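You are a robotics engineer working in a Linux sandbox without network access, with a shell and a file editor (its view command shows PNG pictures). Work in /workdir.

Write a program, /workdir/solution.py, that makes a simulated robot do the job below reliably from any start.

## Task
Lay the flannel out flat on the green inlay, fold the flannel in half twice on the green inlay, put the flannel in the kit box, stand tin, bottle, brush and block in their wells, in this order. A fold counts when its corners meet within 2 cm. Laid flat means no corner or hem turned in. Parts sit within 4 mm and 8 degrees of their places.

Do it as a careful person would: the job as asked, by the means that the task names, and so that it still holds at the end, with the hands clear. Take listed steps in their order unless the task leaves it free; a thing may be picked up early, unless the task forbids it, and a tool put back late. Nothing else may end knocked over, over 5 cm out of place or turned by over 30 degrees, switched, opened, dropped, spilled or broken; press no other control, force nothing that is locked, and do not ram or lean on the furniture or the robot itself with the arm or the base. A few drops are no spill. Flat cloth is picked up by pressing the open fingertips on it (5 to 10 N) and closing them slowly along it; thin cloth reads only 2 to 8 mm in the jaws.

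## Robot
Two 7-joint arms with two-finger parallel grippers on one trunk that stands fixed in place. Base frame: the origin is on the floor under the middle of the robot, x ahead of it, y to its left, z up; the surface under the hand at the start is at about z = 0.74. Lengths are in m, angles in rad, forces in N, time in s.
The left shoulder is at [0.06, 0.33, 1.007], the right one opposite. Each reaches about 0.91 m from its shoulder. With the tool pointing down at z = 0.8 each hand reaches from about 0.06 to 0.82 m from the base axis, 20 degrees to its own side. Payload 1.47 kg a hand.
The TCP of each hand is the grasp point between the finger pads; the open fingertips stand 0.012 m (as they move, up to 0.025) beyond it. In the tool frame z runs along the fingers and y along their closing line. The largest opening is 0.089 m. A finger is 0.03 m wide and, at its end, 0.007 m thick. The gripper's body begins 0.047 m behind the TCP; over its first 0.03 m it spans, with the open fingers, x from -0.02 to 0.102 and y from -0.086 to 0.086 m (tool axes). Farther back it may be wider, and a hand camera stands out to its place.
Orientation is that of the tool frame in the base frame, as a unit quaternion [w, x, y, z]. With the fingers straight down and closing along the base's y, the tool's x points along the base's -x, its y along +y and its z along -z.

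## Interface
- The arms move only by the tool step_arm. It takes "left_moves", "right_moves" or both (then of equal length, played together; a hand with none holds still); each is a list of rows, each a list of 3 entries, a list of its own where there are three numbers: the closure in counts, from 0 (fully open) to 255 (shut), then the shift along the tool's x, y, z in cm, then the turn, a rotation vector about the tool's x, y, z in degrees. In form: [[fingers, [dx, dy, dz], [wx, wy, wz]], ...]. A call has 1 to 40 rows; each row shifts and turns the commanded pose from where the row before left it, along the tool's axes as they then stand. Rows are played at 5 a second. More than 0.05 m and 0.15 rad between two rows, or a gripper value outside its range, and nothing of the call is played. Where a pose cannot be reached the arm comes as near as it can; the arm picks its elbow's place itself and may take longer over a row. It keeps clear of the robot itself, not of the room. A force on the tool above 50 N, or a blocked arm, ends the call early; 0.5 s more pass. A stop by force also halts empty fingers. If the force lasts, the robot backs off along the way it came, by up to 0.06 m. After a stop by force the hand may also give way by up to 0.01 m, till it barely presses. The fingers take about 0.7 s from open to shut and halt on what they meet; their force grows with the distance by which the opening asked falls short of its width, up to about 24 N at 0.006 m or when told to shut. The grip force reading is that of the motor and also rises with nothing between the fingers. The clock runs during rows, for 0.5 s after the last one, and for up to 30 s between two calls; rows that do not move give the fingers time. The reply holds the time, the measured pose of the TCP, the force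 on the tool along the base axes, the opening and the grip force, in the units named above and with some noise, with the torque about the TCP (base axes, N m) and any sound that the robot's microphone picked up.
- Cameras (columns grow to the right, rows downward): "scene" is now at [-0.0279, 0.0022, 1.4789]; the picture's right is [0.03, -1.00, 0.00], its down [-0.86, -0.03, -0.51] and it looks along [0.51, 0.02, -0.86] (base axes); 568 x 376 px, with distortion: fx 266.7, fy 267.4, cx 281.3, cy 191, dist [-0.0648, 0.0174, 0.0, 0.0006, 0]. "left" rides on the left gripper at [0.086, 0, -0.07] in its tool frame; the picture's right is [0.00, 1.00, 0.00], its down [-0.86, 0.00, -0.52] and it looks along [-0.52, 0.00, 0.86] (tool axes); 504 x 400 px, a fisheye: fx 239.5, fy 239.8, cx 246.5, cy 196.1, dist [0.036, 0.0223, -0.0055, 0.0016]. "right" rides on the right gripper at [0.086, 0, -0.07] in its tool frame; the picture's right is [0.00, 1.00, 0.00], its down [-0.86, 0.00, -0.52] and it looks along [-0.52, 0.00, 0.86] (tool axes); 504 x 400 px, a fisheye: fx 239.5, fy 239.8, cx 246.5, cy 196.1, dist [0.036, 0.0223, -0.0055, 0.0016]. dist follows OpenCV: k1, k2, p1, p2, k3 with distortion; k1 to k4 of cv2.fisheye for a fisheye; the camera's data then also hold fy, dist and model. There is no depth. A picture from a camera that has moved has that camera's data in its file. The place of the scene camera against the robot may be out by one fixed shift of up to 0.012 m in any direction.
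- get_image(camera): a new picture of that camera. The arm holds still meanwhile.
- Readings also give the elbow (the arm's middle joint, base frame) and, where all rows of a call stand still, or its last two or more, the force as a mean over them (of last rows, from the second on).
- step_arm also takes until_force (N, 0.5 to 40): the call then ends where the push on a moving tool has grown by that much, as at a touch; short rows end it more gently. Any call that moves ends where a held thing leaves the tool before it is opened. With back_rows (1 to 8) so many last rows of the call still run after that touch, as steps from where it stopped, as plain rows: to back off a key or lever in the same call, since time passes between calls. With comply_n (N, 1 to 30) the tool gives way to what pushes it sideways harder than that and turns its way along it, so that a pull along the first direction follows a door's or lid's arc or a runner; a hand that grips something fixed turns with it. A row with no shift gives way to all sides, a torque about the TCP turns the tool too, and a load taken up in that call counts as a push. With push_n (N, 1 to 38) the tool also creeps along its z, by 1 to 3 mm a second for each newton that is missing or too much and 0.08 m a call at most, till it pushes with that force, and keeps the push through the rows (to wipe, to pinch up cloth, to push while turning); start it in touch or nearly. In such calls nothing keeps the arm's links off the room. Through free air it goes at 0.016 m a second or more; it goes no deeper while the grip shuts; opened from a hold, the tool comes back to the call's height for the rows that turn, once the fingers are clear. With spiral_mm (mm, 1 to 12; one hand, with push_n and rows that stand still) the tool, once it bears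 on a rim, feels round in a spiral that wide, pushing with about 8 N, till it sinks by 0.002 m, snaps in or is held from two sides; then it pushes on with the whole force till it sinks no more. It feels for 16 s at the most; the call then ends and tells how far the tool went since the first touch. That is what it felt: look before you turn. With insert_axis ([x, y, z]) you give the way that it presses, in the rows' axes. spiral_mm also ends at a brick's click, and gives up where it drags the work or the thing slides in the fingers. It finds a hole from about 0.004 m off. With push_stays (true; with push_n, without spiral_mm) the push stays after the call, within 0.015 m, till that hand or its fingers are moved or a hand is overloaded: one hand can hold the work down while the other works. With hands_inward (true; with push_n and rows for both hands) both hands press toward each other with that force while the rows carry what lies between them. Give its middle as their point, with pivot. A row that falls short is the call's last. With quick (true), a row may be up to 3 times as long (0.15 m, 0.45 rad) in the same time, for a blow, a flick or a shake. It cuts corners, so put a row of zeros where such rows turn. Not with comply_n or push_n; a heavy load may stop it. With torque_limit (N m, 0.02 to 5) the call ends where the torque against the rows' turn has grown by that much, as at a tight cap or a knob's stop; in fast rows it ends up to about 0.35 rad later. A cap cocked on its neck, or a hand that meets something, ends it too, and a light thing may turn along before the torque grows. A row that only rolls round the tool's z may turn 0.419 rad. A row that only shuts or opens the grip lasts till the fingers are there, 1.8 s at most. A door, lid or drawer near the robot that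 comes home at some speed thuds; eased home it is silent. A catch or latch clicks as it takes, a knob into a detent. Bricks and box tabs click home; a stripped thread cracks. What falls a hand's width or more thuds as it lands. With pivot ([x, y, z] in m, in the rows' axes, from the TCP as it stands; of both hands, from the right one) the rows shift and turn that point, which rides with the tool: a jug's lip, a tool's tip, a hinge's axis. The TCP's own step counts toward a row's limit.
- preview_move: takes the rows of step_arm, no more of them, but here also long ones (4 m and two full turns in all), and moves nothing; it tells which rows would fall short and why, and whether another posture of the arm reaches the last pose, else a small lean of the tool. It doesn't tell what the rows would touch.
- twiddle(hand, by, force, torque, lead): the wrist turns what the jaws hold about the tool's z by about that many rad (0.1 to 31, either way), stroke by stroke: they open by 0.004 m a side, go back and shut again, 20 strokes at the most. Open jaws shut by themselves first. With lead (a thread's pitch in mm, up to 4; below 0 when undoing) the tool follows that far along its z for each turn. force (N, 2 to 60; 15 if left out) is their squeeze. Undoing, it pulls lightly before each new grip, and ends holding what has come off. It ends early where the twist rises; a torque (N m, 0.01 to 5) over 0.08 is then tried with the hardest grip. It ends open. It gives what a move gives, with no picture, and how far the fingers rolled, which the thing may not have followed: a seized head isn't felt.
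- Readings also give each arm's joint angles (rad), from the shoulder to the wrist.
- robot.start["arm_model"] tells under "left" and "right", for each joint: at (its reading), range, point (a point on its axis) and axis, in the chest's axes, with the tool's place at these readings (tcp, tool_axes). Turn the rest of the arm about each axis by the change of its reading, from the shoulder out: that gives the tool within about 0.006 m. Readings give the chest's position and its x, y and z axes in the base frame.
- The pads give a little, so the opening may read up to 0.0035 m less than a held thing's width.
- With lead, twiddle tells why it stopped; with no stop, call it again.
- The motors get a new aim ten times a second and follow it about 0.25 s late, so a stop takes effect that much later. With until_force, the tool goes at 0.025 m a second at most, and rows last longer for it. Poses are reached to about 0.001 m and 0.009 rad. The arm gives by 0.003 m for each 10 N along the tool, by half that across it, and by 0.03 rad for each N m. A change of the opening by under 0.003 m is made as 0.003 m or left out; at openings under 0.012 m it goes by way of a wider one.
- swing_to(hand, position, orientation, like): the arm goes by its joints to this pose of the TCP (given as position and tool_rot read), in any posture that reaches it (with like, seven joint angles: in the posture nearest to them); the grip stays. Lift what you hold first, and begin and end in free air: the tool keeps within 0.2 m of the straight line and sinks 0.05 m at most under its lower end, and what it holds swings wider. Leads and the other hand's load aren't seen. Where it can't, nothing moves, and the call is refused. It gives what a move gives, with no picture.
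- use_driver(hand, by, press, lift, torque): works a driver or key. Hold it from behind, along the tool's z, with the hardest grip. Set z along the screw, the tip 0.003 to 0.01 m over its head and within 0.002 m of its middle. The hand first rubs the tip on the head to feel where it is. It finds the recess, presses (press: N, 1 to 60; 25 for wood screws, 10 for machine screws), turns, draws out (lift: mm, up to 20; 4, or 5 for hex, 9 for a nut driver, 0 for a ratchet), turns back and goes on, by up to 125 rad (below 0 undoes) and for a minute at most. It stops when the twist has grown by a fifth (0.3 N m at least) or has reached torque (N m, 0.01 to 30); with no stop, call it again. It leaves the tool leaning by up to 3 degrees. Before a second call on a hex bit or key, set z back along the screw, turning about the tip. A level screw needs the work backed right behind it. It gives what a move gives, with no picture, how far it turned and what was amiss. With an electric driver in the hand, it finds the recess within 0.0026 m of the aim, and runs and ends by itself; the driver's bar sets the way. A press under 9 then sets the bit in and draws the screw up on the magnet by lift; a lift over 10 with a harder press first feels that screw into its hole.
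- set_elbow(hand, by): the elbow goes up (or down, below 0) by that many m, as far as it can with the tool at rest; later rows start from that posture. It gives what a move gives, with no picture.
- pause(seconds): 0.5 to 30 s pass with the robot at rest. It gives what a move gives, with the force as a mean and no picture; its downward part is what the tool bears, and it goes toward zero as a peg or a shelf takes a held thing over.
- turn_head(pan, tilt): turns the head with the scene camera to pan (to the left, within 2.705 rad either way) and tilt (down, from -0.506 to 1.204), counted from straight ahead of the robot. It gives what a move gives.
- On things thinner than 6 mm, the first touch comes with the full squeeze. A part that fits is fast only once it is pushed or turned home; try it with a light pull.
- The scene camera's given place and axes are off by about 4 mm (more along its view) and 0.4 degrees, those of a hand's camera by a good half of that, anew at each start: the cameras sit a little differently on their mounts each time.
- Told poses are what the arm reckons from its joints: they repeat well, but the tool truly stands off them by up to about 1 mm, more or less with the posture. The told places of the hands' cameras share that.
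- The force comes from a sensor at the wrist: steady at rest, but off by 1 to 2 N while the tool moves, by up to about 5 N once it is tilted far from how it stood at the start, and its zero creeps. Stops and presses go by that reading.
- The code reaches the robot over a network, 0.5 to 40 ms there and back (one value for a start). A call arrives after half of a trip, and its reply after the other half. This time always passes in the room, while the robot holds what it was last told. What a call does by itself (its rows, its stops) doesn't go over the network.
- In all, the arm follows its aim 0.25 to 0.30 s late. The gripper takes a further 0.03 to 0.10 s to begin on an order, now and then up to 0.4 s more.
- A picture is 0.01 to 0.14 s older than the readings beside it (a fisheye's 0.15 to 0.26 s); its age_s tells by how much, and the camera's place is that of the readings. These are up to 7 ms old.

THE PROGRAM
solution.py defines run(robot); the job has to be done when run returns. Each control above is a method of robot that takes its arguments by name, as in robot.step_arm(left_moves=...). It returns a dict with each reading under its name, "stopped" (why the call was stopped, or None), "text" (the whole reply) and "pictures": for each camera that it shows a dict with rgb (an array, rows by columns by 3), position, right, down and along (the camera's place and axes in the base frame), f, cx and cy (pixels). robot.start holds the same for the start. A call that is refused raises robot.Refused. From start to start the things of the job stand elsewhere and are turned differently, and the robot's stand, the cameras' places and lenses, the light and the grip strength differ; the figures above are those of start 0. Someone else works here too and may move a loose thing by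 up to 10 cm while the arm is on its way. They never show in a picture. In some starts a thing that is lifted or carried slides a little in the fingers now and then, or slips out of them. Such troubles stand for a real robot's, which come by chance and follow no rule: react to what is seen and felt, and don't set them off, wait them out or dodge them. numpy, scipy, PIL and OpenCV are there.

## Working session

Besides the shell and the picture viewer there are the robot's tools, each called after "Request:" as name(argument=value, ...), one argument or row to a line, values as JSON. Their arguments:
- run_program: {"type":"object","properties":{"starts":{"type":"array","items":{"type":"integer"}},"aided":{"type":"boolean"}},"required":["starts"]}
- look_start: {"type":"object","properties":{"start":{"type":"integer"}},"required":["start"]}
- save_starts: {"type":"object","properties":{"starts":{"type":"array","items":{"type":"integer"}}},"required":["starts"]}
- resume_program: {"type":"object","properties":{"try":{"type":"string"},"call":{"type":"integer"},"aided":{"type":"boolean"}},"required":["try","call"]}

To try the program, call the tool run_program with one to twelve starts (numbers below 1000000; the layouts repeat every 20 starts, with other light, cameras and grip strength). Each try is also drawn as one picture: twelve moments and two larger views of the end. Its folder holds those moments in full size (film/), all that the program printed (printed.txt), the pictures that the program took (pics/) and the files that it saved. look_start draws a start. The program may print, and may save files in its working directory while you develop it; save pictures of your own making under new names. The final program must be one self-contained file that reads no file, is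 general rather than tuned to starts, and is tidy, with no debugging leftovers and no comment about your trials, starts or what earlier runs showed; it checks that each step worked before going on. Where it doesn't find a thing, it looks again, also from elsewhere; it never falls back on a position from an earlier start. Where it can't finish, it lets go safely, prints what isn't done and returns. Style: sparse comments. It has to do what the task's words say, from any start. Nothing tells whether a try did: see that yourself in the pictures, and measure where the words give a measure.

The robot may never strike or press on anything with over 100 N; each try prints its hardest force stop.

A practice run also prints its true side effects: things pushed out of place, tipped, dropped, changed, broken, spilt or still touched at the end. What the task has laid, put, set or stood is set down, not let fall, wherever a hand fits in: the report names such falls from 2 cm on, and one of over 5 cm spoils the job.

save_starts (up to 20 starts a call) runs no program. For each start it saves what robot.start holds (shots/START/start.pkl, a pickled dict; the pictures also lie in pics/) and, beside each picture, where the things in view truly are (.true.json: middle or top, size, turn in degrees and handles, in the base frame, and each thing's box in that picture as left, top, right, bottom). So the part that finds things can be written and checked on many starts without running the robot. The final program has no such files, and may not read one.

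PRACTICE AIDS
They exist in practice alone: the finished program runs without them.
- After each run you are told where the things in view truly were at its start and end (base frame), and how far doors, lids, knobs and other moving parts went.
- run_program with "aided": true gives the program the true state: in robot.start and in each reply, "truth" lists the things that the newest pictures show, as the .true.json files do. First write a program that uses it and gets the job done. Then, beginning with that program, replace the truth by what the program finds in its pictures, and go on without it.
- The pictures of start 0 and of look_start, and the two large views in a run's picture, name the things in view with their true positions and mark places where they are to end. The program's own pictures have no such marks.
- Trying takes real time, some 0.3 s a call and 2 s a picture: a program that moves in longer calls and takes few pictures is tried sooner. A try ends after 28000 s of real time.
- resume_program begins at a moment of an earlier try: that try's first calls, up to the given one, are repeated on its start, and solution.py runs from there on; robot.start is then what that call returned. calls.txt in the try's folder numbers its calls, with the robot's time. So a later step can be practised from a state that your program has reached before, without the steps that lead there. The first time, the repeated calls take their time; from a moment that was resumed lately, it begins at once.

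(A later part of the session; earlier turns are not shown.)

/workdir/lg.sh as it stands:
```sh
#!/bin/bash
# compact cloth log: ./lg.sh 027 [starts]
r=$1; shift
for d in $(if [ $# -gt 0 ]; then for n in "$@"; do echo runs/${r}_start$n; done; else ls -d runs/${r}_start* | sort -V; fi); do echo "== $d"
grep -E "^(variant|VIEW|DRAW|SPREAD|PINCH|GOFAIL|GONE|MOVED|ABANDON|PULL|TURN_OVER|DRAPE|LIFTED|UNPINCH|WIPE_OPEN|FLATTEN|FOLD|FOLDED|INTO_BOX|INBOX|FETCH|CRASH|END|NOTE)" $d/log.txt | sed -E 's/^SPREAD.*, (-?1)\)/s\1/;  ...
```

Request:
run_program(
  starts=[20,22,23,24,26,27,29,32,34,36,38,39],
  aided=true,
)

```text
start 20: the program ran to its end; ended at 927 s after 590 calls; force stops 0; side effects: none; picture: runs/047_start20/film.png
truly, at the start (base frame, m): flannel middle [0.469, 0.105, 0.756], its own corners [[0.581, 0.131, 0.741], [0.478, 0.104, 0.74], [0.302, 0.063, 0.741], [0.522, 0.137, 0.749]], 26% lying open; green inlay top [0.47, 0.1, 0.74], turned -90.0 degrees; kit box top [0.343, -0.265, 0.746], turned -109.0 degrees; kit box middle [0.374, -0.276, 0.755], turned -109.0 degrees; polish tin middle [0.622, -0.325, 0.763], turned 105.0 degrees; cleaner bottle middle [0.623, -0.411, 0.751], turned -173.0 degrees; round brush middle [0.633, -0.209, 0.773], turned 112.0 degrees; buffing block middle [0.606, -0.161, 0.776], turned -126.0 degrees; small goods board middle [0.614, -0.243, 0.743], turned -82.0 degrees
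truly, at the end (base frame, m): flannel middle [0.491, 0.079, 0.742], its own corners [[0.617, -0.078, 0.742], [0.562, 0.187, 0.743], [0.486, 0.236, 0.748], [0.486, -0.077, 0.742]], 68% lying open; green inlay top [0.47, 0.1, 0.74], turned -90.0 degrees; kit box top [0.343, -0.266, 0.746], turned -109.0 degrees; kit box middle [0.374, -0.276, 0.755], turned -109.0 degrees; polish tin middle [0.488, -0.246, 0.765], turned 174.0 degrees; cleaner bottle middle [0.47, -0.292, 0.784], turned -115.0 degrees; round brush middle [0.457, -0.336, 0.775], turned -158.0 degrees; buffing block middle [0.442, -0.378, 0.778], turned -109.0 degrees; small goods board middle [0.614, -0.243, 0.743], turned -82.0 degrees; purple t-shirt middle [0.463, 0.679, 0.772], its own corners (two of the hem, then the upper outer ends) [[0.384, 0.675, 0.741], [0.456, 0.683, 0.741], [0.512, 0.581, 0.741], [0.408, 0.756, 0.741]], the middle of its top edge [0.547, 0.657, 0.745], 20% lying open

start 22: the program ran to its end; ended at 575 s after 314 calls; force stops 0; side effects: none; picture: runs/047_start22/film.png
truly, at the start (base frame, m): flannel middle [0.479, -0.01, 0.754], its own corners [[0.618, -0.017, 0.742], [0.493, -0.021, 0.741], [0.353, -0.102, 0.741], [0.458, 0.069, 0.741]], 28% lying open; green inlay top [0.52, 0.05, 0.74], turned -90.0 degrees; kit box top [0.391, -0.315, 0.746], turned -89.0 degrees; kit box middle [0.424, -0.314, 0.755], turned -89.0 degrees; polish tin middle [0.621, -0.355, 0.763], turned -112.0 degrees; cleaner bottle middle [0.616, -0.471, 0.751], turned -3.0 degrees; round brush middle [0.646, -0.253, 0.773], turned -109.0 degrees; buffing block middle [0.585, -0.203, 0.767], turned 92.0 degrees; small goods board middle [0.64, -0.31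, 0.743], turned -90.0 degrees
truly, at the end (base frame, m): flannel middle [0.465, 0.043, 0.743], its own corners [[0.602, 0.211, 0.75], [0.631, -0.097, 0.747], [0.331, -0.12, 0.745], [0.311, 0.172, 0.756]], 92% lying open; green inlay top [0.52, 0.05, 0.74], turned -90.0 degrees; kit box top [0.39, -0.315, 0.746], turned -89.0 degrees; kit box middle [0.423, -0.314, 0.755], turned -89.0 degrees; polish tin middle [0.52, -0.246, 0.765], turned -23.0 degrees; cleaner bottle middle [0.616, -0.471, 0.751], turned -3.0 degrees; round brush middle [0.646, -0.253, 0.773], turned -109.0 degrees; buffing block middle [0.585, -0.203, 0.766], turned 91.0 degrees; small goods board middle [0.64, -0.31, 0.743], turned -90.0 degrees; purple t-shirt middle [0.513, 0.629, 0.772], its own corners (two of the hem, then the upper outer ends) [[0.434, 0.625, 0.741], [0.506, 0.633, 0.741], [0.562, 0.531, 0.741], [0.458, 0.706, 0.741]], the middle of its top edge [0.597, 0.607, 0.745], 20% lying open
Not put away: bottle, brush, block (there is no way to take the bottle)

start 23: the program ran to its end; ended at 572 s after 308 calls; force stops 0; side effects: none; picture: runs/047_start23/film.png
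truly, at the start (base frame, m): flannel middle [0.432, 0.085, 0.758], its own corners [[0.535, 0.14, 0.748], [0.467, 0.081, 0.74], [0.329, -0.033, 0.741], [0.382, 0.193, 0.741]], 28% lying open; green inlay top [0.47, 0.15, 0.74], turned -90.0 degrees; kit box top [0.366, -0.334, 0.746], turned -25.0 degrees; kit box middle [0.38, -0.304, 0.755], turned -25.0 degrees; polish tin middle [0.607, -0.277, 0.763], turned -91.0 degrees; cleaner bottle middle [0.577, -0.347, 0.782], turned 173.0 degrees; round brush middle [0.608, -0.205, 0.773], turned -91.0 degrees; buffing block middle [0.597, -0.08, 0.77], turned -179.0 degrees; small goods board middle [0.608, -0.241, 0.743], turned -91.0 degrees
truly, at the end (base frame, m): flannel middle [0.364, -0.329, 0.75], its own corners [[0.322, -0.229, 0.751], [0.318, -0.235, 0.749], [0.338, -0.231, 0.75], [0.332, -0.23, 0.756]], 26% lying open; green inlay top [0.47, 0.15, 0.74], turned -90.0 degrees; kit box top [0.366, -0.334, 0.746], turned -25.0 degrees; kit box middle [0.379, -0.304, 0.755], turned -25.0 degrees; polish tin middle [0.36, -0.188, 0.765], turned -147.0 degrees; cleaner bottle middle [0.406, -0.209, 0.784], turned 149.0 degrees; round brush middle [0.446, -0.227, 0.775], turned -128.0 degrees; buffing block middle [0.489, -0.247, 0.778], turned 155.0 degrees; small goods board middle [0.608, -0.241, 0.743], turned -91.0 degrees; purple t-shirt middle [0.463, 0.729, 0.772], its own corners (two of the hem, then the upper outer ends) [[0.384, 0.725, 0.741], [0.456, 0.733, 0.741], [0.512, 0.631, 0.741], [0.408, 0.806, 0.741]], the middle of its top edge [0.547, 0.707, 0.745], 20% lying open

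start 24: the program ran to its end; ended at 757 s after 404 calls; force stops 0; side effects: none; picture: runs/047_start24/film.png
truly, at the start (base frame, m): flannel middle [0.395, 0.075, 0.756], its own corners [[0.509, 0.09, 0.752], [0.406, 0.073, 0.74], [0.253, 0.061, 0.741], [0.433, 0.121, 0.747]], 27% lying open; green inlay top [0.47, 0.1, 0.74], turned -90.0 degrees; kit box top [0.363, -0.247, 0.746], turned 176.0 degrees; kit box middle [0.361, -0.28, 0.755], turned 176.0 degrees; polish tin middle [0.542, -0.3, 0.76], turned -94.0 degrees; cleaner bottle middle [0.544, -0.203, 0.776], turned 0.0 degrees; round brush middle [0.667, -0.386, 0.757], turned -93.0 degrees; buffing block middle [0.65, -0.088, 0.752], turned 164.0 degrees; small goods board middle [0.59, -0.26, 0.743], turned -90.0 degrees
truly, at the end (base frame, m): flannel middle [0.476, 0.114, 0.756], its own corners [[0.4, 0.096, 0.749], [0.545, 0.124, 0.741], [0.496, 0.218, 0.741], [0.411, 0.191, 0.749]], 24% lying open; green inlay top [0.47, 0.1, 0.74], turned -90.0 degrees; kit box top [0.365, -0.248, 0.746], turned 176.0 degrees; kit box middle [0.362, -0.281, 0.755], turned 176.0 degrees; polish tin middle [0.422, -0.383, 0.765], turned -79.0 degrees; cleaner bottle middle [0.371, -0.38, 0.784], turned -20.0 degrees; round brush middle [0.326, -0.376, 0.775], turned -37.0 degrees; buffing block middle [0.281, -0.372, 0.778], turned -95.0 degrees; small goods board middle [0.59, -0.26, 0.743], turned -90.0 degrees; purple t-shirt middle [0.463, 0.68, 0.772], its own corners (two of the hem, then the upper outer ends) [[0.384, 0.675, 0.741], [0.456, 0.684, 0.741], [0.512, 0.581, 0.741], [0.408, 0.756, 0.741]], the middle of its top edge [0.547, 0.657, 0.745], 20% lying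 open

start 26: the program ran to its end; ended at 750 s after 419 calls; force stops 0; side effects: none; picture: runs/047_start26/film.png
truly, at the start (base frame, m): flannel middle [0.563, 0.195, 0.757], its own corners [[0.664, 0.249, 0.741], [0.554, 0.229, 0.741], [0.406, 0.108, 0.741], [0.605, 0.249, 0.762]], 29% lying open; green inlay top [0.62, 0.2, 0.74], turned -90.0 degrees; kit box top [0.543, -0.209, 0.746], turned 5.0 degrees; kit box middle [0.54, -0.176, 0.755], turned 5.0 degrees; polish tin middle [0.721, -0.194, 0.763], turned -84.0 degrees; cleaner bottle middle [0.751, -0.273, 0.782], turned -163.0 degrees; round brush middle [0.74, -0.131, 0.773], turned 84.0 degrees; buffing block middle [0.731, -0.077, 0.776], turned -7.0 degrees; small goods board middle [0.717, -0.158, 0.743], turned -84.0 degrees
truly, at the end (base frame, m): flannel middle [0.545, 0.195, 0.744], its own corners [[0.424, 0.037, 0.744], [0.654, 0.038, 0.748], [0.684, 0.339, 0.741], [0.421, 0.347, 0.741]], 77% lying open; green inlay top [0.62, 0.2, 0.74], turned -90.0 degrees; kit box top [0.545, -0.209, 0.746], turned 5.0 degrees; kit box middle [0.543, -0.176, 0.755], turned 5.0 degrees; polish tin middle [0.468, -0.086, 0.765], turned -125.0 degrees; cleaner bottle middle [0.519, -0.081, 0.784], turned -160.0 degrees; round brush middle [0.564, -0.078, 0.775], turned 32.0 degrees; buffing block middle [0.61, -0.074, 0.778], turned 5.0 degrees; small goods board middle [0.717, -0.158, 0.743], turned -84.0 degrees; purple t-shirt middle [0.613, 0.779, 0.772], its own corners (two of the hem, then the upper outer ends) [[0.534, 0.775, 0.741], [0.606, 0.783, 0.741], [0.662, 0.681, 0.741], [0.558, 0.856, 0.741]], the middle of its top edge [0.697, 0.757, 0.745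], 20% lying open

start 27: the program ran to its end; ended at 855 s after 436 calls; force stops 0; side effects: none; picture: runs/047_start27/film.png
truly, at the start (base frame, m): flannel middle [0.433, 0.14, 0.756], its own corners [[0.543, 0.164, 0.741], [0.435, 0.138, 0.741], [0.283, 0.102, 0.741], [0.439, 0.207, 0.741]], 25% lying open; green inlay top [0.47, 0.15, 0.74], turned -90.0 degrees; kit box top [0.402, -0.146, 0.746], turned 175.0 degrees; kit box middle [0.4, -0.179, 0.755], turned 175.0 degrees; polish tin middle [0.594, -0.255, 0.763], turned -42.0 degrees; cleaner bottle middle [0.598, -0.379, 0.751], turned -172.0 degrees; round brush middle [0.594, -0.171, 0.773], turned -83.0 degrees; buffing block middle [0.576, -0.051, 0.752], turned 109.0 degrees; small goods board middle [0.598, -0.207, 0.743], turned -83.0 degrees
truly, at the end (base frame, m): flannel middle [0.409, -0.134, 0.749], its own corners [[0.347, -0.046, 0.752], [0.346, -0.046, 0.75], [0.352, -0.046, 0.747], [0.363, -0.048, 0.757]], 26% lying open; green inlay top [0.47, 0.15, 0.74], turned -90.0 degrees; kit box top [0.408, -0.144, 0.746], turned 174.0 degrees; kit box middle [0.404, -0.176, 0.755], turned 174.0 degrees; polish tin middle [0.459, -0.281, 0.765], turned -58.0 degrees; cleaner bottle middle [0.569, 0.091, 0.751], turned -90.0 degrees; round brush middle [0.594, -0.171, 0.773], turned -83.0 degrees; buffing block middle [0.576, -0.051, 0.752], turned 109.0 degrees; small goods board middle [0.598, -0.207, 0.743], turned -83.0 degrees; purple t-shirt middle [0.463, 0.73, 0.772], its own corners (two of the hem, then the upper outer ends) [[0.384, 0.725, 0.741], [0.456, 0.734, 0.741], [0.512, 0.631, 0.741], [0.408, 0.806, 0.741]], the middle of its top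 edge [0.547, 0.707, 0.745], 20% lying open
Not put away: bottle, brush, block (the bottle is not in its well)

start 29: the program ran to its end; ended at 616 s after 374 calls; force stops 0; side effects: none; picture: runs/047_start29/film.png
truly, at the start (base frame, m): flannel middle [0.455, 0.167, 0.756], its own corners [[0.557, 0.209, 0.741], [0.467, 0.186, 0.741], [0.318, 0.086, 0.741], [0.462, 0.243, 0.741]], 29% lying open; green inlay top [0.52, 0.2, 0.74], turned -90.0 degrees; kit box top [0.442, -0.126, 0.746], turned -167.0 degrees; kit box middle [0.449, -0.158, 0.755], turned -167.0 degrees; polish tin middle [0.657, -0.292, 0.762], turned 2.0 degrees; cleaner bottle middle [0.714, -0.059, 0.751], turned 91.0 degrees; round brush middle [0.669, -0.108, 0.773], turned -78.0 degrees; buffing block middle [0.64, -0.06, 0.776], turned -90.0 degrees; small goods board middle [0.64, -0.16, 0.743], turned -90.0 degrees
truly, at the end (base frame, m): flannel middle [0.536, 0.222, 0.742], its own corners [[0.689, 0.058, 0.745], [0.694, 0.363, 0.741], [0.391, 0.386, 0.749], [0.376, 0.076, 0.741]], 95% lying open; green inlay top [0.52, 0.2, 0.74], turned -90.0 degrees; kit box top [0.384, -0.162, 0.746], turned -168.0 degrees; kit box middle [0.39, -0.194, 0.755], turned -168.0 degrees; polish tin middle [0.657, -0.292, 0.762], turned 2.0 degrees; cleaner bottle middle [0.714, -0.059, 0.751], turned 91.0 degrees; round brush middle [0.669, -0.108, 0.773], turned -78.0 degrees; buffing block middle [0.64, -0.06, 0.776], turned -90.0 degrees; small goods board middle [0.64, -0.16, 0.743], turned -90.0 degrees; purple t-shirt middle [0.513, 0.78, 0.772], its own corners (two of the hem, then the upper outer ends) [[0.434, 0.775, 0.741], [0.506, 0.784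, 0.741], [0.562, 0.681, 0.741], [0.458, 0.856, 0.741]], the middle of its top edge [0.597, 0.757, 0.745], 20% lying open
Not put away: tin, bottle, brush, block (there is no way to take the tin)

start 32: the program ran to its end; ended at 892 s after 458 calls; force stops 0; side effects: none; picture: runs/047_start32/film.png
truly, at the start (base frame, m): flannel middle [0.398, 0.149, 0.757], its own corners [[0.516, 0.167, 0.741], [0.432, 0.135, 0.741], [0.255, 0.083, 0.741], [0.426, 0.242, 0.741]], 30% lying open; green inlay top [0.47, 0.15, 0.74], turned -90.0 degrees; kit box top [0.371, -0.123, 0.746], turned 167.0 degrees; kit box middle [0.363, -0.155, 0.755], turned 167.0 degrees; polish tin middle [0.566, -0.096, 0.763], turned -178.0 degrees; cleaner bottle middle [0.658, -0.305, 0.751], turned -89.0 degrees; round brush middle [0.64, -0.157, 0.77], turned 175.0 degrees; buffing block middle [0.519, -0.16, 0.752], turned 164.0 degrees; small goods board middle [0.59, -0.21, 0.743], turned -90.0 degrees
truly, at the end (base frame, m): flannel middle [0.527, 0.225, 0.747], its own corners [[0.534, 0.159, 0.748], [0.563, 0.416, 0.749], [0.399, 0.324, 0.741], [0.467, 0.035, 0.747]], 61% lying open; green inlay top [0.47, 0.15, 0.74], turned -90.0 degrees; kit box top [0.369, -0.123, 0.746], turned 166.0 degrees; kit box middle [0.362, -0.155, 0.755], turned 166.0 degrees; polish tin middle [0.403, -0.264, 0.765], turned 138.0 degrees; cleaner bottle middle [0.354, -0.253, 0.784], turned -157.0 degrees; round brush middle [0.31, -0.242, 0.775], turned 59.0 degrees; buffing block middle [0.266, -0.232, 0.778], turned 166.0 degrees; small goods board middle [0.59, -0.21, 0.743], turned -90.0 degrees; purple t-shirt middle [0.463, 0.73, 0.772], its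 own corners (two of the hem, then the upper outer ends) [[0.384, 0.725, 0.741], [0.456, 0.734, 0.741], [0.512, 0.631, 0.741], [0.408, 0.806, 0.741]], the middle of its top edge [0.547, 0.707, 0.745], 20% lying open

start 34: the program ran to its end; ended at 684 s after 329 calls; force stops 0; side effects: none; picture: runs/047_start34/film.png
truly, at the start (base frame, m): flannel middle [0.492, 0.226, 0.758], its own corners [[0.626, 0.231, 0.743], [0.5, 0.221, 0.741], [0.358, 0.161, 0.741], [0.535, 0.275, 0.745]], 26% lying open; green inlay top [0.52, 0.2, 0.74], turned -90.0 degrees; kit box top [0.444, -0.111, 0.746], turned 163.0 degrees; kit box middle [0.435, -0.143, 0.755], turned 163.0 degrees; polish tin middle [0.689, -0.223, 0.761], turned 162.0 degrees; cleaner bottle middle [0.636, -0.279, 0.782], turned 87.0 degrees; round brush middle [0.693, -0.114, 0.77], turned 77.0 degrees; buffing block middle [0.616, -0.092, 0.776], turned 37.0 degrees; small goods board middle [0.646, -0.157, 0.743], turned -91.0 degrees
truly, at the end (base frame, m): flannel middle [0.575, 0.248, 0.745], its own corners [[0.574, 0.032, 0.744], [0.515, 0.249, 0.741], [0.613, 0.467, 0.744], [0.477, 0.239, 0.748]], 41% lying open; green inlay top [0.52, 0.2, 0.74], turned -90.0 degrees; kit box top [0.428, -0.202, 0.746], turned 163.0 degrees; kit box middle [0.418, -0.233, 0.755], turned 163.0 degrees; polish tin middle [0.453, -0.345, 0.765], turned 123.0 degrees; cleaner bottle middle [0.405, -0.33, 0.784], turned 67.0 degrees; round brush middle [0.362, -0.318, 0.775], turned 29.0 degrees; buffing block middle [0.318, -0.303, 0.778], turned 163.0 degrees; small goods board middle [0.645, -0.157, 0.743], turned -91.0 degrees; purple t-shirt middle [0.513, 0.78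, 0.772], its own corners (two of the hem, then the upper outer ends) [[0.434, 0.775, 0.741], [0.506, 0.784, 0.741], [0.562, 0.681, 0.741], [0.458, 0.856, 0.741]], the middle of its top edge [0.597, 0.757, 0.745], 20% lying open

start 36: the program ran to its end; ended at 785 s after 446 calls; force stops 0; side effects: none; picture: runs/047_start36/film.png
truly, at the start (base frame, m): flannel middle [0.481, 0.102, 0.753], its own corners [[0.597, 0.106, 0.741], [0.492, 0.089, 0.74], [0.314, 0.075, 0.741], [0.514, 0.169, 0.741]], 26% lying open; green inlay top [0.57, 0.15, 0.74], turned -90.0 degrees; kit box top [0.467, -0.308, 0.746], turned -17.0 degrees; kit box middle [0.477, -0.276, 0.755], turned -17.0 degrees; polish tin middle [0.676, -0.28, 0.763], turned -107.0 degrees; cleaner bottle middle [0.678, -0.333, 0.782], turned -92.0 degrees; round brush middle [0.683, -0.197, 0.773], turned -92.0 degrees; buffing block middle [0.788, -0.12, 0.752], turned -87.0 degrees; small goods board middle [0.682, -0.233, 0.743], turned -92.0 degrees
truly, at the end (base frame, m): flannel middle [0.47, -0.299, 0.75], its own corners [[0.433, -0.197, 0.755], [0.432, -0.203, 0.753], [0.435, -0.202, 0.749], [0.44, -0.211, 0.771]], 26% lying open; green inlay top [0.57, 0.15, 0.74], turned -90.0 degrees; kit box top [0.467, -0.308, 0.746], turned -17.0 degrees; kit box middle [0.477, -0.276, 0.755], turned -17.0 degrees; polish tin middle [0.443, -0.165, 0.765], turned 174.0 degrees; cleaner bottle middle [0.49, -0.18, 0.784], turned -113.0 degrees; round brush middle [0.533, -0.193, 0.775], turned -124.0 degrees; buffing block middle [0.788, -0.12, 0.752], turned -87.0 degrees; small goods board middle [0.682, -0.233, 0.743], turned -92.0 degrees; purple t-shirt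 middle [0.563, 0.73, 0.772], its own corners (two of the hem, then the upper outer ends) [[0.484, 0.725, 0.741], [0.556, 0.734, 0.741], [0.612, 0.631, 0.741], [0.508, 0.806, 0.741]], the middle of its top edge [0.647, 0.707, 0.745], 20% lying open
Not put away: block (the block is not in its well)

start 38: the program ran to its end; ended at 869 s after 527 calls; force stops 0; side effects: none; picture: runs/047_start38/film.png
truly, at the start (base frame, m): flannel middle [0.451, 0.144, 0.758], its own corners [[0.554, 0.159, 0.741], [0.449, 0.142, 0.741], [0.331, 0.103, 0.766], [0.503, 0.139, 0.782]], 19% lying open; green inlay top [0.47, 0.15, 0.74], turned -90.0 degrees; kit box top [0.354, -0.216, 0.746], turned -81.0 degrees; kit box middle [0.387, -0.211, 0.755], turned -81.0 degrees; polish tin middle [0.59, -0.246, 0.763], turned -90.0 degrees; cleaner bottle middle [0.613, -0.379, 0.751], turned 0.0 degrees; round brush middle [0.604, -0.171, 0.773], turned -18.0 degrees; buffing block middle [0.59, -0.11, 0.776], turned -90.0 degrees; small goods board middle [0.59, -0.21, 0.743], turned -90.0 degrees
truly, at the end (base frame, m): flannel middle [0.361, -0.222, 0.751], its own corners [[0.269, -0.177, 0.749], [0.271, -0.189, 0.748], [0.263, -0.162, 0.754], [0.274, -0.163, 0.756]], 26% lying open; green inlay top [0.47, 0.15, 0.74], turned -90.0 degrees; kit box top [0.355, -0.216, 0.746], turned -81.0 degrees; kit box middle [0.387, -0.211, 0.755], turned -81.0 degrees; polish tin middle [0.473, -0.131, 0.765], turned -4.0 degrees; cleaner bottle middle [0.765, -0.011, 0.751], turned 59.0 degrees; round brush middle [0.604, -0.171, 0.773], turned -18.0 degrees; buffing block middle [0.59, -0.11, 0.776], turned -90.0 degrees; small goods board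 middle [0.59, -0.21, 0.743], turned -90.0 degrees; purple t-shirt middle [0.463, 0.73, 0.772], its own corners (two of the hem, then the upper outer ends) [[0.384, 0.725, 0.741], [0.456, 0.734, 0.741], [0.512, 0.631, 0.741], [0.408, 0.806, 0.741]], the middle of its top edge [0.547, 0.707, 0.745], 20% lying open
Not put away: bottle, brush, block (the bottle is not in its well)

start 39: the program ran to its end; ended at 985 s after 527 calls; force stops 0; side effects: none; picture: runs/047_start39/film.png
truly, at the start (base frame, m): flannel middle [0.483, 0.117, 0.755], its own corners [[0.559, 0.2, 0.741], [0.465, 0.146, 0.741], [0.39, -0.029, 0.741], [0.486, 0.185, 0.741]], 30% lying open; green inlay top [0.52, 0.15, 0.74], turned -90.0 degrees; kit box top [0.414, -0.166, 0.746], turned -85.0 degrees; kit box middle [0.447, -0.163, 0.755], turned -85.0 degrees; polish tin middle [0.64, -0.246, 0.763], turned -90.0 degrees; cleaner bottle middle [0.708, -0.315, 0.751], turned -90.0 degrees; round brush middle [0.63, -0.172, 0.773], turned 149.0 degrees; buffing block middle [0.729, -0.226, 0.752], turned -113.0 degrees; small goods board middle [0.64, -0.21, 0.743], turned -90.0 degrees
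truly, at the end (base frame, m): flannel middle [0.409, -0.163, 0.749], its own corners [[0.328, -0.094, 0.757], [0.329, -0.097, 0.752], [0.33, -0.096, 0.75], [0.344, -0.096, 0.769]], 26% lying open; green inlay top [0.52, 0.15, 0.74], turned -90.0 degrees; kit box top [0.415, -0.165, 0.746], turned -86.0 degrees; kit box middle [0.447, -0.162, 0.755], turned -86.0 degrees; polish tin middle [0.539, -0.09, 0.765], turned 19.0 degrees; cleaner bottle middle [0.543, -0.139, 0.784], turned -161.0 degrees; round brush middle [0.546, -0.184, 0.775], turned -126.0 degrees; buffing block middle [0.551, -0.23, 0.778], turned -175.0 degrees; small goods board middle [0.64, -0.21, 0.743], turned -90.0 degrees; purple t-shirt middle [0.513, 0.73, 0.772], its own corners (two of the hem, then the upper outer ends) [[0.434, 0.725, 0.741], [0.506, 0.734, 0.741], [0.562, 0.631, 0.741], [0.458, 0.806, 0.741]], the middle of its top edge [0.597, 0.707, 0.745], 20% lying open
```

```bash
cd /workdir; ./lg.sh 047 20 22 23 24 26 27 | sed -E 's/NOTE //g' | cut -c1-260
```

```text
== runs/047_start20
variant 3 
 42 a.27 [188,252,365,47] [387,197] b84 s22 .26 d [106,181,232,60,287,56]  P [19] D P [28] 
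 63 a.70 [252,317,192,311] [425,337] b20 s16 .67 d [256,227,295,164,392,270]  s-1 P [19,25] 
 77 a.86 [285,304,255,311] [429,388] b9 s7 .83 d [276,224,301,258,409,338] tuck [6,3,44,27] side 89 32 PL 
 92 a.87 [271,307,273,306] [424,395] b11 s8 .84 d [270,236,302,255,411,339] tuck [8,4,51,20] mid 6 25 PL 
 105 a.86 [279,299,270,309] [424,395] b15 s11 .84 d [268,229,300,244,401,333] tuck [7,5,56,32] side -87 20 PL 
 120 a.87 [286,301,262,309] [428,391] b8 s6 .84 d [272,228,304,255,409,338] tuck [1,3,52,30] side 9 10 PL 
 135 a.88 [267,304,281,314] [428,398] b11 s8 .85 d [272,230,315,252,410,344] tuck [2,2,52,27] 134 12 PL 
 151 a.91 [269,314,288,315] [425,415] b7 s5 .89 d [277,237,317,261,408,363] tuck [1,3,50,26] WIPE  
 165 a.90 [268,310,290,315] [424,413] b6 s4 .88 d [277,236,316,261,406,364] tuck [2,2,46,26] WIPE  
 179 a.90 [289,314,268,310] [423,414] b7 s6 .88 d [277,235,315,261,405,364] tuck [2,1,47,26] WIPE  
 191 a.90 [289,313,268,310] [423,412] b7 s5 .87 d [277,235,314,259,405,362] tuck [3,1,47,26] WIPE  
 203 a.90 [289,313,268,309] [422,412] b6 s4 .87 d [278,235,314,261,407,362] tuck [4,2,47,24] side 92 26 PL 
 218 a.90 [281,315,273,309] [418,416] b11 s8 .87 d [276,238,314,259,406,362] tuck [3,1,50,19] mid 6 22 PL 
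 231 a.88 [281,306,268,310] [414,411] b12 s10 .86 d [274,232,308,250,399,355] tuck [3,2,54,26] s1 P [25,19] 
 248 a.99 [308,317,308,310] [446,432] b38 s27 .96 d [262,265,310,310,441,362] tuck [8,2,74,7] 134 7 PL 
 261 a.98 [310,298,313,313] [437,435] b31 s22 .95 d [261,262,314,310,434,371] tuck [2,5,67,5] side 86 11 PL 
 274 a.97 [312,303,303,308] [429,438] b36 s25 .94 d [260,266,310,306,433,369] tuck [2,4,70,1] side -173 9 PL 
 287 a.97 [311,307,307,303] [429,440] b38 s26 .94 d [265,263,308,309,434,369] tuck [1,4,72,1] side 1 8 PL 
 302 a.98 [308,304,309,314] [432,441] b36 s25 .95 d [262,261,315,309,436,368] tuck [1,3,71,0] side -175 8 PL 
 317 a.98 [305,310,310,307] [430,441] b37 s25 .95 d [266,260,311,308,433,370] tuck [1,4,70,1] 44 7 PL 
 332 a1.00 [305,311,316,312] [446,433] b33 s24 .96 d [270,264,314,313,446,366] tuck [0,2,66,3] 134 7 PL 
 345 a.99 [307,311,311,310] [435,441] b35 s25 .95 d [268,263,313,311,438,373] tuck [0,3,68,0] WIPE  
 357 a.99 [301,310,314,310] [437,437] b32 s22 .95 d [267,261,313,311,438,370] tuck [0,3,66,3] WIPE  
 369 a.98 [303,309,312,310] [436,437] b33 s23 .94 d [266,260,313,311,438,368] tuck [0,3,69,1] side 84 9 PL 
 384 a.98 [315,305,305,310] [431,443] b38 s26 .96 d [264,266,313,309,437,371] tuck [1,4,73,2] 46 7 PL 
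 397 a.99 [313,307,309,313] [444,434] b35 s24 .97 d [268,267,315,312,447,366] tuck [2,1,69,0] 137 7 PL 
 410 a1.00 [312,310,311,312] [439,442] b36 s25 .96 d [268,266,314,312,442,372] tuck [0,2,69,0] P [19,19] DRAPE 419 True trouble Trouble('time') ABANDON 419 items 1639 END 590 2078 
== runs/047_start22
variant 8 
 40 a.29 [279,166,37,359] [377,177] b83 s30 .28 d [125,162,201,182,278,97]  P [23] D P [3] 
 61 a.34 [415,6,189,337] [420,188] b9 s14 .34 d [158,295,267,183,417,29]  P [19] D P [8] UNPINCH 78 UNPINCH 78 P [8] UNPINCH 86 UNPINCH 86 P [27] 
 98 a.44 [287,275,42,395] [433,259] b14 s10 .43 d [241,219,259,269,442,82]  SPREAD None P [3] DRAW 103 False ABANDON 106 
 109 a.44 [272,289,48,375] [421,266] b19 s14 .44 d [239,218,265,268,433,83]  SPREAD None P [19] D P [3] 
 129 a.56 [228,295,123,325] [380,323] b5 s16 .54 d [301,99,284,208,207,375]  s-1 P [23,23] 
 143 a.91 [310,301,286,296] [431,412] b30 s22 .88 d [291,298,272,251,428,353] tuck [7,60,14,9] side -7 17 PL 
 153 a.92 [301,283,308,304] [432,412] b28 s21 .9 d [292,301,283,254,434,361] tuck [7,48,12,8] side 94 18 PL 
 163 a.95 [308,303,293,308] [430,426] b25 s17 .92 d [299,302,283,277,438,380] tuck [8,46,10,8] side -5 14 PL 
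 175 a.95 [303,304,308,298] [433,425] b22 s15 .93 d [299,304,291,277,441,385] tuck [4,39,9,6] side 93 11 PL 
 185 a.97 [306,302,305,307] [432,431] b21 s14 .93 d [300,303,286,289,440,392] tuck [4,37,10,7] side -90 9 PL 
 197 a.98 [303,312,309,303] [435,432] b20 s14 .94 d [300,316,287,287,443,398] tuck [1,36,11,6] side 92 9 PL 
 209 a.98 [306,310,306,308] [434,436] b21 s15 .96 d [304,314,287,289,443,400] tuck [3,37,9,6] WIPE  
 219 a.98 [306,311,307,304] [434,434] b19 s14 .95 d [304,314,288,288,443,400] tuck [3,36,10,6] P [19,19] DRAPE 229 True 
 232 a.71 [220,310,217,311] [384,375] b20 s14 .68 d [310,126,293,107,343,301] tuck [89,88,34,1] WIPE  
 241 a.71 [218,311,218,311] [385,374] b10 s7 .68 d [310,126,307,119,343,321] tuck [89,89,12,3] WIPE  
 250 a.71 [217,311,220,310] [386,373] b8 s7 .68 d [310,126,308,121,343,322] tuck [89,89,9,4] TURN_OVER 250  s-1 UNPINCH 260 UNPINCH 260 P [19,23] trouble Trouble('time') ABANDON 268 items 1707 END 314 1815 
== runs/047_start23
variant 0 
 41 a.29 [247,171,37,293] [305,193] b44 s28 .28 d [90,179,232,162,269,141]  P [24] D P [27] 
 62 a.45 [273,279,30,426] [442,282] b10 s16 .44 d [277,286,281,217,441,68]  s-1 P [36,15] GOFAIL 68 [36,15] ABANDON 70 
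 73 a.44 [262,273,46,411] [437,275] b9 s11 .43 d [285,270,274,220,441,71]  P [2] D P [2] 
 93 a.63 [231,302,158,320] [386,342] b11 s24 .6 d [279,186,307,128,288,366]  s-1 P [24,2] 
 108 a.94 [296,297,301,308] [428,422] b10 s7 .91 d [310,300,295,295,423,426] tuck [8,7,9,6] side 91 12 PL 
 120 a.96 [303,296,308,309] [427,433] b7 s9 .94 d [309,315,297,295,429,431] tuck [6,5,10,8] side -91 12 PL 
 130 a.98 [302,309,306,305] [428,436] b5 s10 .95 d [308,315,301,313,437,438] tuck [2,5,12,3] side 180 9 PL 
 140 a.99 [308,302,308,316] [441,431] b4 s8 .97 d [307,314,315,311,438,443] tuck [1,6,8,1] side 1 9 PL 
 150 a1.00 [308,309,309,313] [442,434] b2 s5 .97 d [317,314,312,309,442,443] tuck [0,4,8,0] FLATTEN 150  flat 930 [[0.586,-0.01,0.742],[0.589,0.307,0.743],[0.275,0.304,0.741],[0.277,-8,0.744]] P [2,2] DRAPE 159 True 
 162 a.51 [310,155,313,156] [349,347] b4 s4 .5 d [317,5,316,3,315,318]  FOLDED 1 True P [32,36] DRAPE 172 True 
 175 a.26 [162,151,157,158] [223,221] b4 s3 .26 d [12,25,17,9,21,14]  fold2 [[0.407,0.174,0.741],[0.408,0.162,0.741],[0.427,0.177,0.745],[0.411,0.173,0.749]] FOLDED 2 True FOLDED 1 False FOLDED 1 False FOLDED 2 True INTO_BOX 187  
 191 a.25 [160,149,159,154] [224,216] b6 s5 .26 d [8,21,9,11,16,17]  FOLDED 2 True INBOX True [0.089,0.081] items 1435 END 308 1728 
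== runs/047_start24
variant 9 
 45 a.28 [311,128,79,396] [409,171] b125 s26 .27 d [105,153,190,82,258,56]  P [2] D P [32] UNPINCH 62 UNPINCH 62 P [2] 
 75 a.57 [266,289,124,358] [443,286] b15 s11 .55 d [276,268,254,175,416,132]  s-1 P [16,29] 
 89 a.95 [293,296,306,316] [443,413] b8 s7 .91 d [308,306,284,296,430,414] tuck [3,11,4,4] side -93 13 PL 
 104 a.97 [307,296,303,316] [444,420] b7 s8 .93 d [310,304,282,313,435,420] tuck [2,13,3,4] side 1 12 PL 
 119 a.98 [302,312,307,308] [447,422] b7 s5 .95 d [305,308,309,306,445,424] tuck [0,4,4,2] side -93 9 PL 
 134 a1.00 [310,310,307,311] [448,426] b6 s4 .96 d [305,308,306,313,446,426] tuck [0,3,4,4] 135 10 PL 
 147 a1.02 [311,314,314,314] [447,440] b6 s5 .98 d [314,312,310,313,444,439] tuck [1,4,0,3] FLATTEN 147  flat 761 [[0.264,3,0.746],[0.266,0.317,0.741],[0.578,0.317,0.741],[0.577,7,0.741]] P [2,2] DRAPE 156 True 
 159 a.52 [156,314,158,320] [352,355] b7 s5 .51 d [315,10,311,10,318,309]  FOLDED 1 True UNPINCH 168 UNPINCH 168 UNPINCH 174 UNPINCH 174 P [4,29] DRAPE 180 True 
 183 a.27 [168,163,157,163] [236,223] b7 s7 .27 d [65,48,17,9,22,57]  fold2 [[0.418,0.193,0.749],[0.48,0.175,0.741],[0.438,0.199,0.741],[0.425,0.189,0.744]] FOLDED 2 True FOLDED 1 False FOLDED 1 False FOLDED 2 True INTO_BOX 195  
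 199 a.34 [166,227,218,152] [311,216] b47 s26 .32 d [43,134,21,116,97,153]  INBOX False [0.139,0.126] P [2] FETCH 206  ABANDON 209 trouble Trouble('time') ABANDON 209 items 1606 END 404 2095 
== runs/047_start26
variant 7 
 40 a.30 [203,234,326,47] [347,216] b51 s18 .29 d [112,191,245,63,294,59]  P [2] D P [24] 
 61 a.61 [294,326,112,354] [451,300] b19 s14 .59 d [293,276,288,214,445,82]  SPREAD None P [2] D P [2] 
 82 a.70 [299,299,157,344] [443,324] b17 s17 .67 d [286,157,287,284,442,179] tuck [129,2,17,1] s-1 P [24,2] ABANDON 91 
 94 a.69 [292,301,157,334] [434,325] b13 s9 .66 d [278,158,295,277,435,186]  s-1 P [24,2] ABANDON 102 
 106 a.64 [258,299,167,308] [406,325] b13 s11 .62 d [268,155,289,274,421,182]  P [2] D P [2] 
 127 a.64 [274,284,132,350] [411,324] b5 s14 .61 d [128,280,284,286,179,407]  s-1 P [24,2] 
 141 a.82 [308,267,289,263] [407,392] b14 s11 .79 d [252,298,249,297,407,369] tuck [11,21,7,14] side 94 28 PL 
 151 a.88 [307,267,301,292] [416,409] b16 s12 .86 d [254,298,263,296,416,370] tuck [10,36,5,10] side -94 26 PL 
 163 a.94 [306,320,302,275] [424,425] b10 s14 .9 d [309,303,259,296,431,392] tuck [4,31,14,6] side 87 22 PL 
 176 a.95 [309,314,303,284] [422,433] b16 s14 .92 d [307,305,278,298,429,411] tuck [3,19,13,5] mid 171 9 PL 
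 191 a.96 [304,322,302,291] [425,436] b15 s15 .93 d [304,304,280,298,428,410] tuck [8,21,10,9] side -9 9 PL 
 204 a.97 [315,291,303,316] [424,441] b19 s14 .94 d [306,303,291,306,433,418] tuck [5,17,12,6] side 169 8 PL 
 217 a.98 [314,309,292,314] [443,425] b18 s12 .95 d [305,310,292,304,433,424] tuck [6,16,13,4] 124 8 PL 
 225 a.98 [314,308,292,314] [444,424] b19 s13 .95 d [305,310,292,304,433,424] tuck [7,17,14,4] WIPE  
 237 a.98 [315,304,296,314] [443,425] b16 s12 .95 d [308,309,292,306,433,426] tuck [4,18,14,4] side 81 12 PL 
 250 a.99 [311,308,300,312] [447,424] b18 s13 .96 d [307,309,296,307,435,426] tuck [2,20,15,3] 122 10 PL 
 265 a.98 [308,316,309,294] [435,432] b15 s14 .95 d [309,309,293,309,445,417] tuck [4,17,16,3] P [2,2] DRAPE 274 True 
 277 a.72 [223,311,221,312] [387,377] b14 s10 .68 d [130,307,110,310,338,323] tuck [88,92,19,2] WIPE  
 286 a.72 [221,312,221,311] [387,377] b4 s4 .69 d [130,307,121,313,338,331] tuck [88,92,7,2] TURN_OVER 286  s-1 P [2,2] trouble Trouble('time') ABANDON 298 items 1679 END 419 1961 
== runs/047_start27
variant 5 
 42 a.26 [215,186,301,44] [327,215] b34 s15 .25 d [111,156,188,113,267,69]  P [19] D P [19] 
 63 a.49 [277,273,71,410] [452,276] b19 s22 .48 d [215,298,234,281,430,78]  s-1 P [19,19] 
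 80 a.52 [305,295,23,427] [442,297] b25 s23 .51 d [251,309,258,312,430,74]  P [23] D P [23] 
 101 a.25 [287,201,82,395] [468,151] b46 s13 .24 d [253,151,138,289,403,84]  P [34] DRAW 106 False ABANDON 109 
 115 a.25 [264,185,88,357] [430,147] b32 s13 .25 d [246,148,135,283,392,88]  P [15] D P [15] D P [23] 
 148 a.70 [271,290,178,330] [411,346] b6 s8 .68 d [298,258,282,123,256,404] tuck [90,17,6,1] s-1 P [23,19] 
 163 a.97 [305,304,307,308] [445,420] b8 s8 .94 d [300,302,294,299,408,437] tuck [6,5,9,5] side 3 8 PL 
 173 a.97 [305,300,306,316] [446,420] b6 s6 .95 d [312,302,288,302,411,440] tuck [3,2,8,4] side -176 10 PL 
 183 a.99 [311,309,304,309] [445,426] b4 s6 .96 d [309,308,303,304,423,443] tuck [2,4,3,2] side -89 8 PL 
 195 a1.00 [308,309,311,310] [446,429] b4 s6 .96 d [308,308,300,313,427,442] tuck [4,2,3,5] 138 8 PL 
 207 a.99 [305,311,314,305] [438,435] b4 s5 .96 d [314,309,300,311,436,436] tuck [3,2,4,1] FLATTEN 207  flat 1445 [[0.59,0.063,0.744],[0.57,0.376,0.747],[0.262,0.35,0.755],[0.279,0.051,0.748]] P [19,19] DRAPE 217 True 
 220 a.51 [154,313,157,314] [352,347] b5 s3 .5 d [315,17,305,9,308,312]  FOLDED 1 True P [27,42] DRAPE 229 True 
 232 a.25 [149,155,158,158] [223,216] b6 s4 .26 d [4,12,11,15,14,16]  fold2 [[0.411,0.233,0.745],[0.412,0.231,0.742],[0.424,0.234,0.741],[0.424,0.235,0.752]] FOLDED 2 True FOLDED 1 False FOLDED 1 False FOLDED 2 True INTO_BOX 244  
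 247 a.26 [169,153,152,158] [233,214] b9 s7 .26 d [2,7,15,17,7,18]  FOLDED 2 True INBOX True [0.086,0.102] items 1996 END 436 2500 
```

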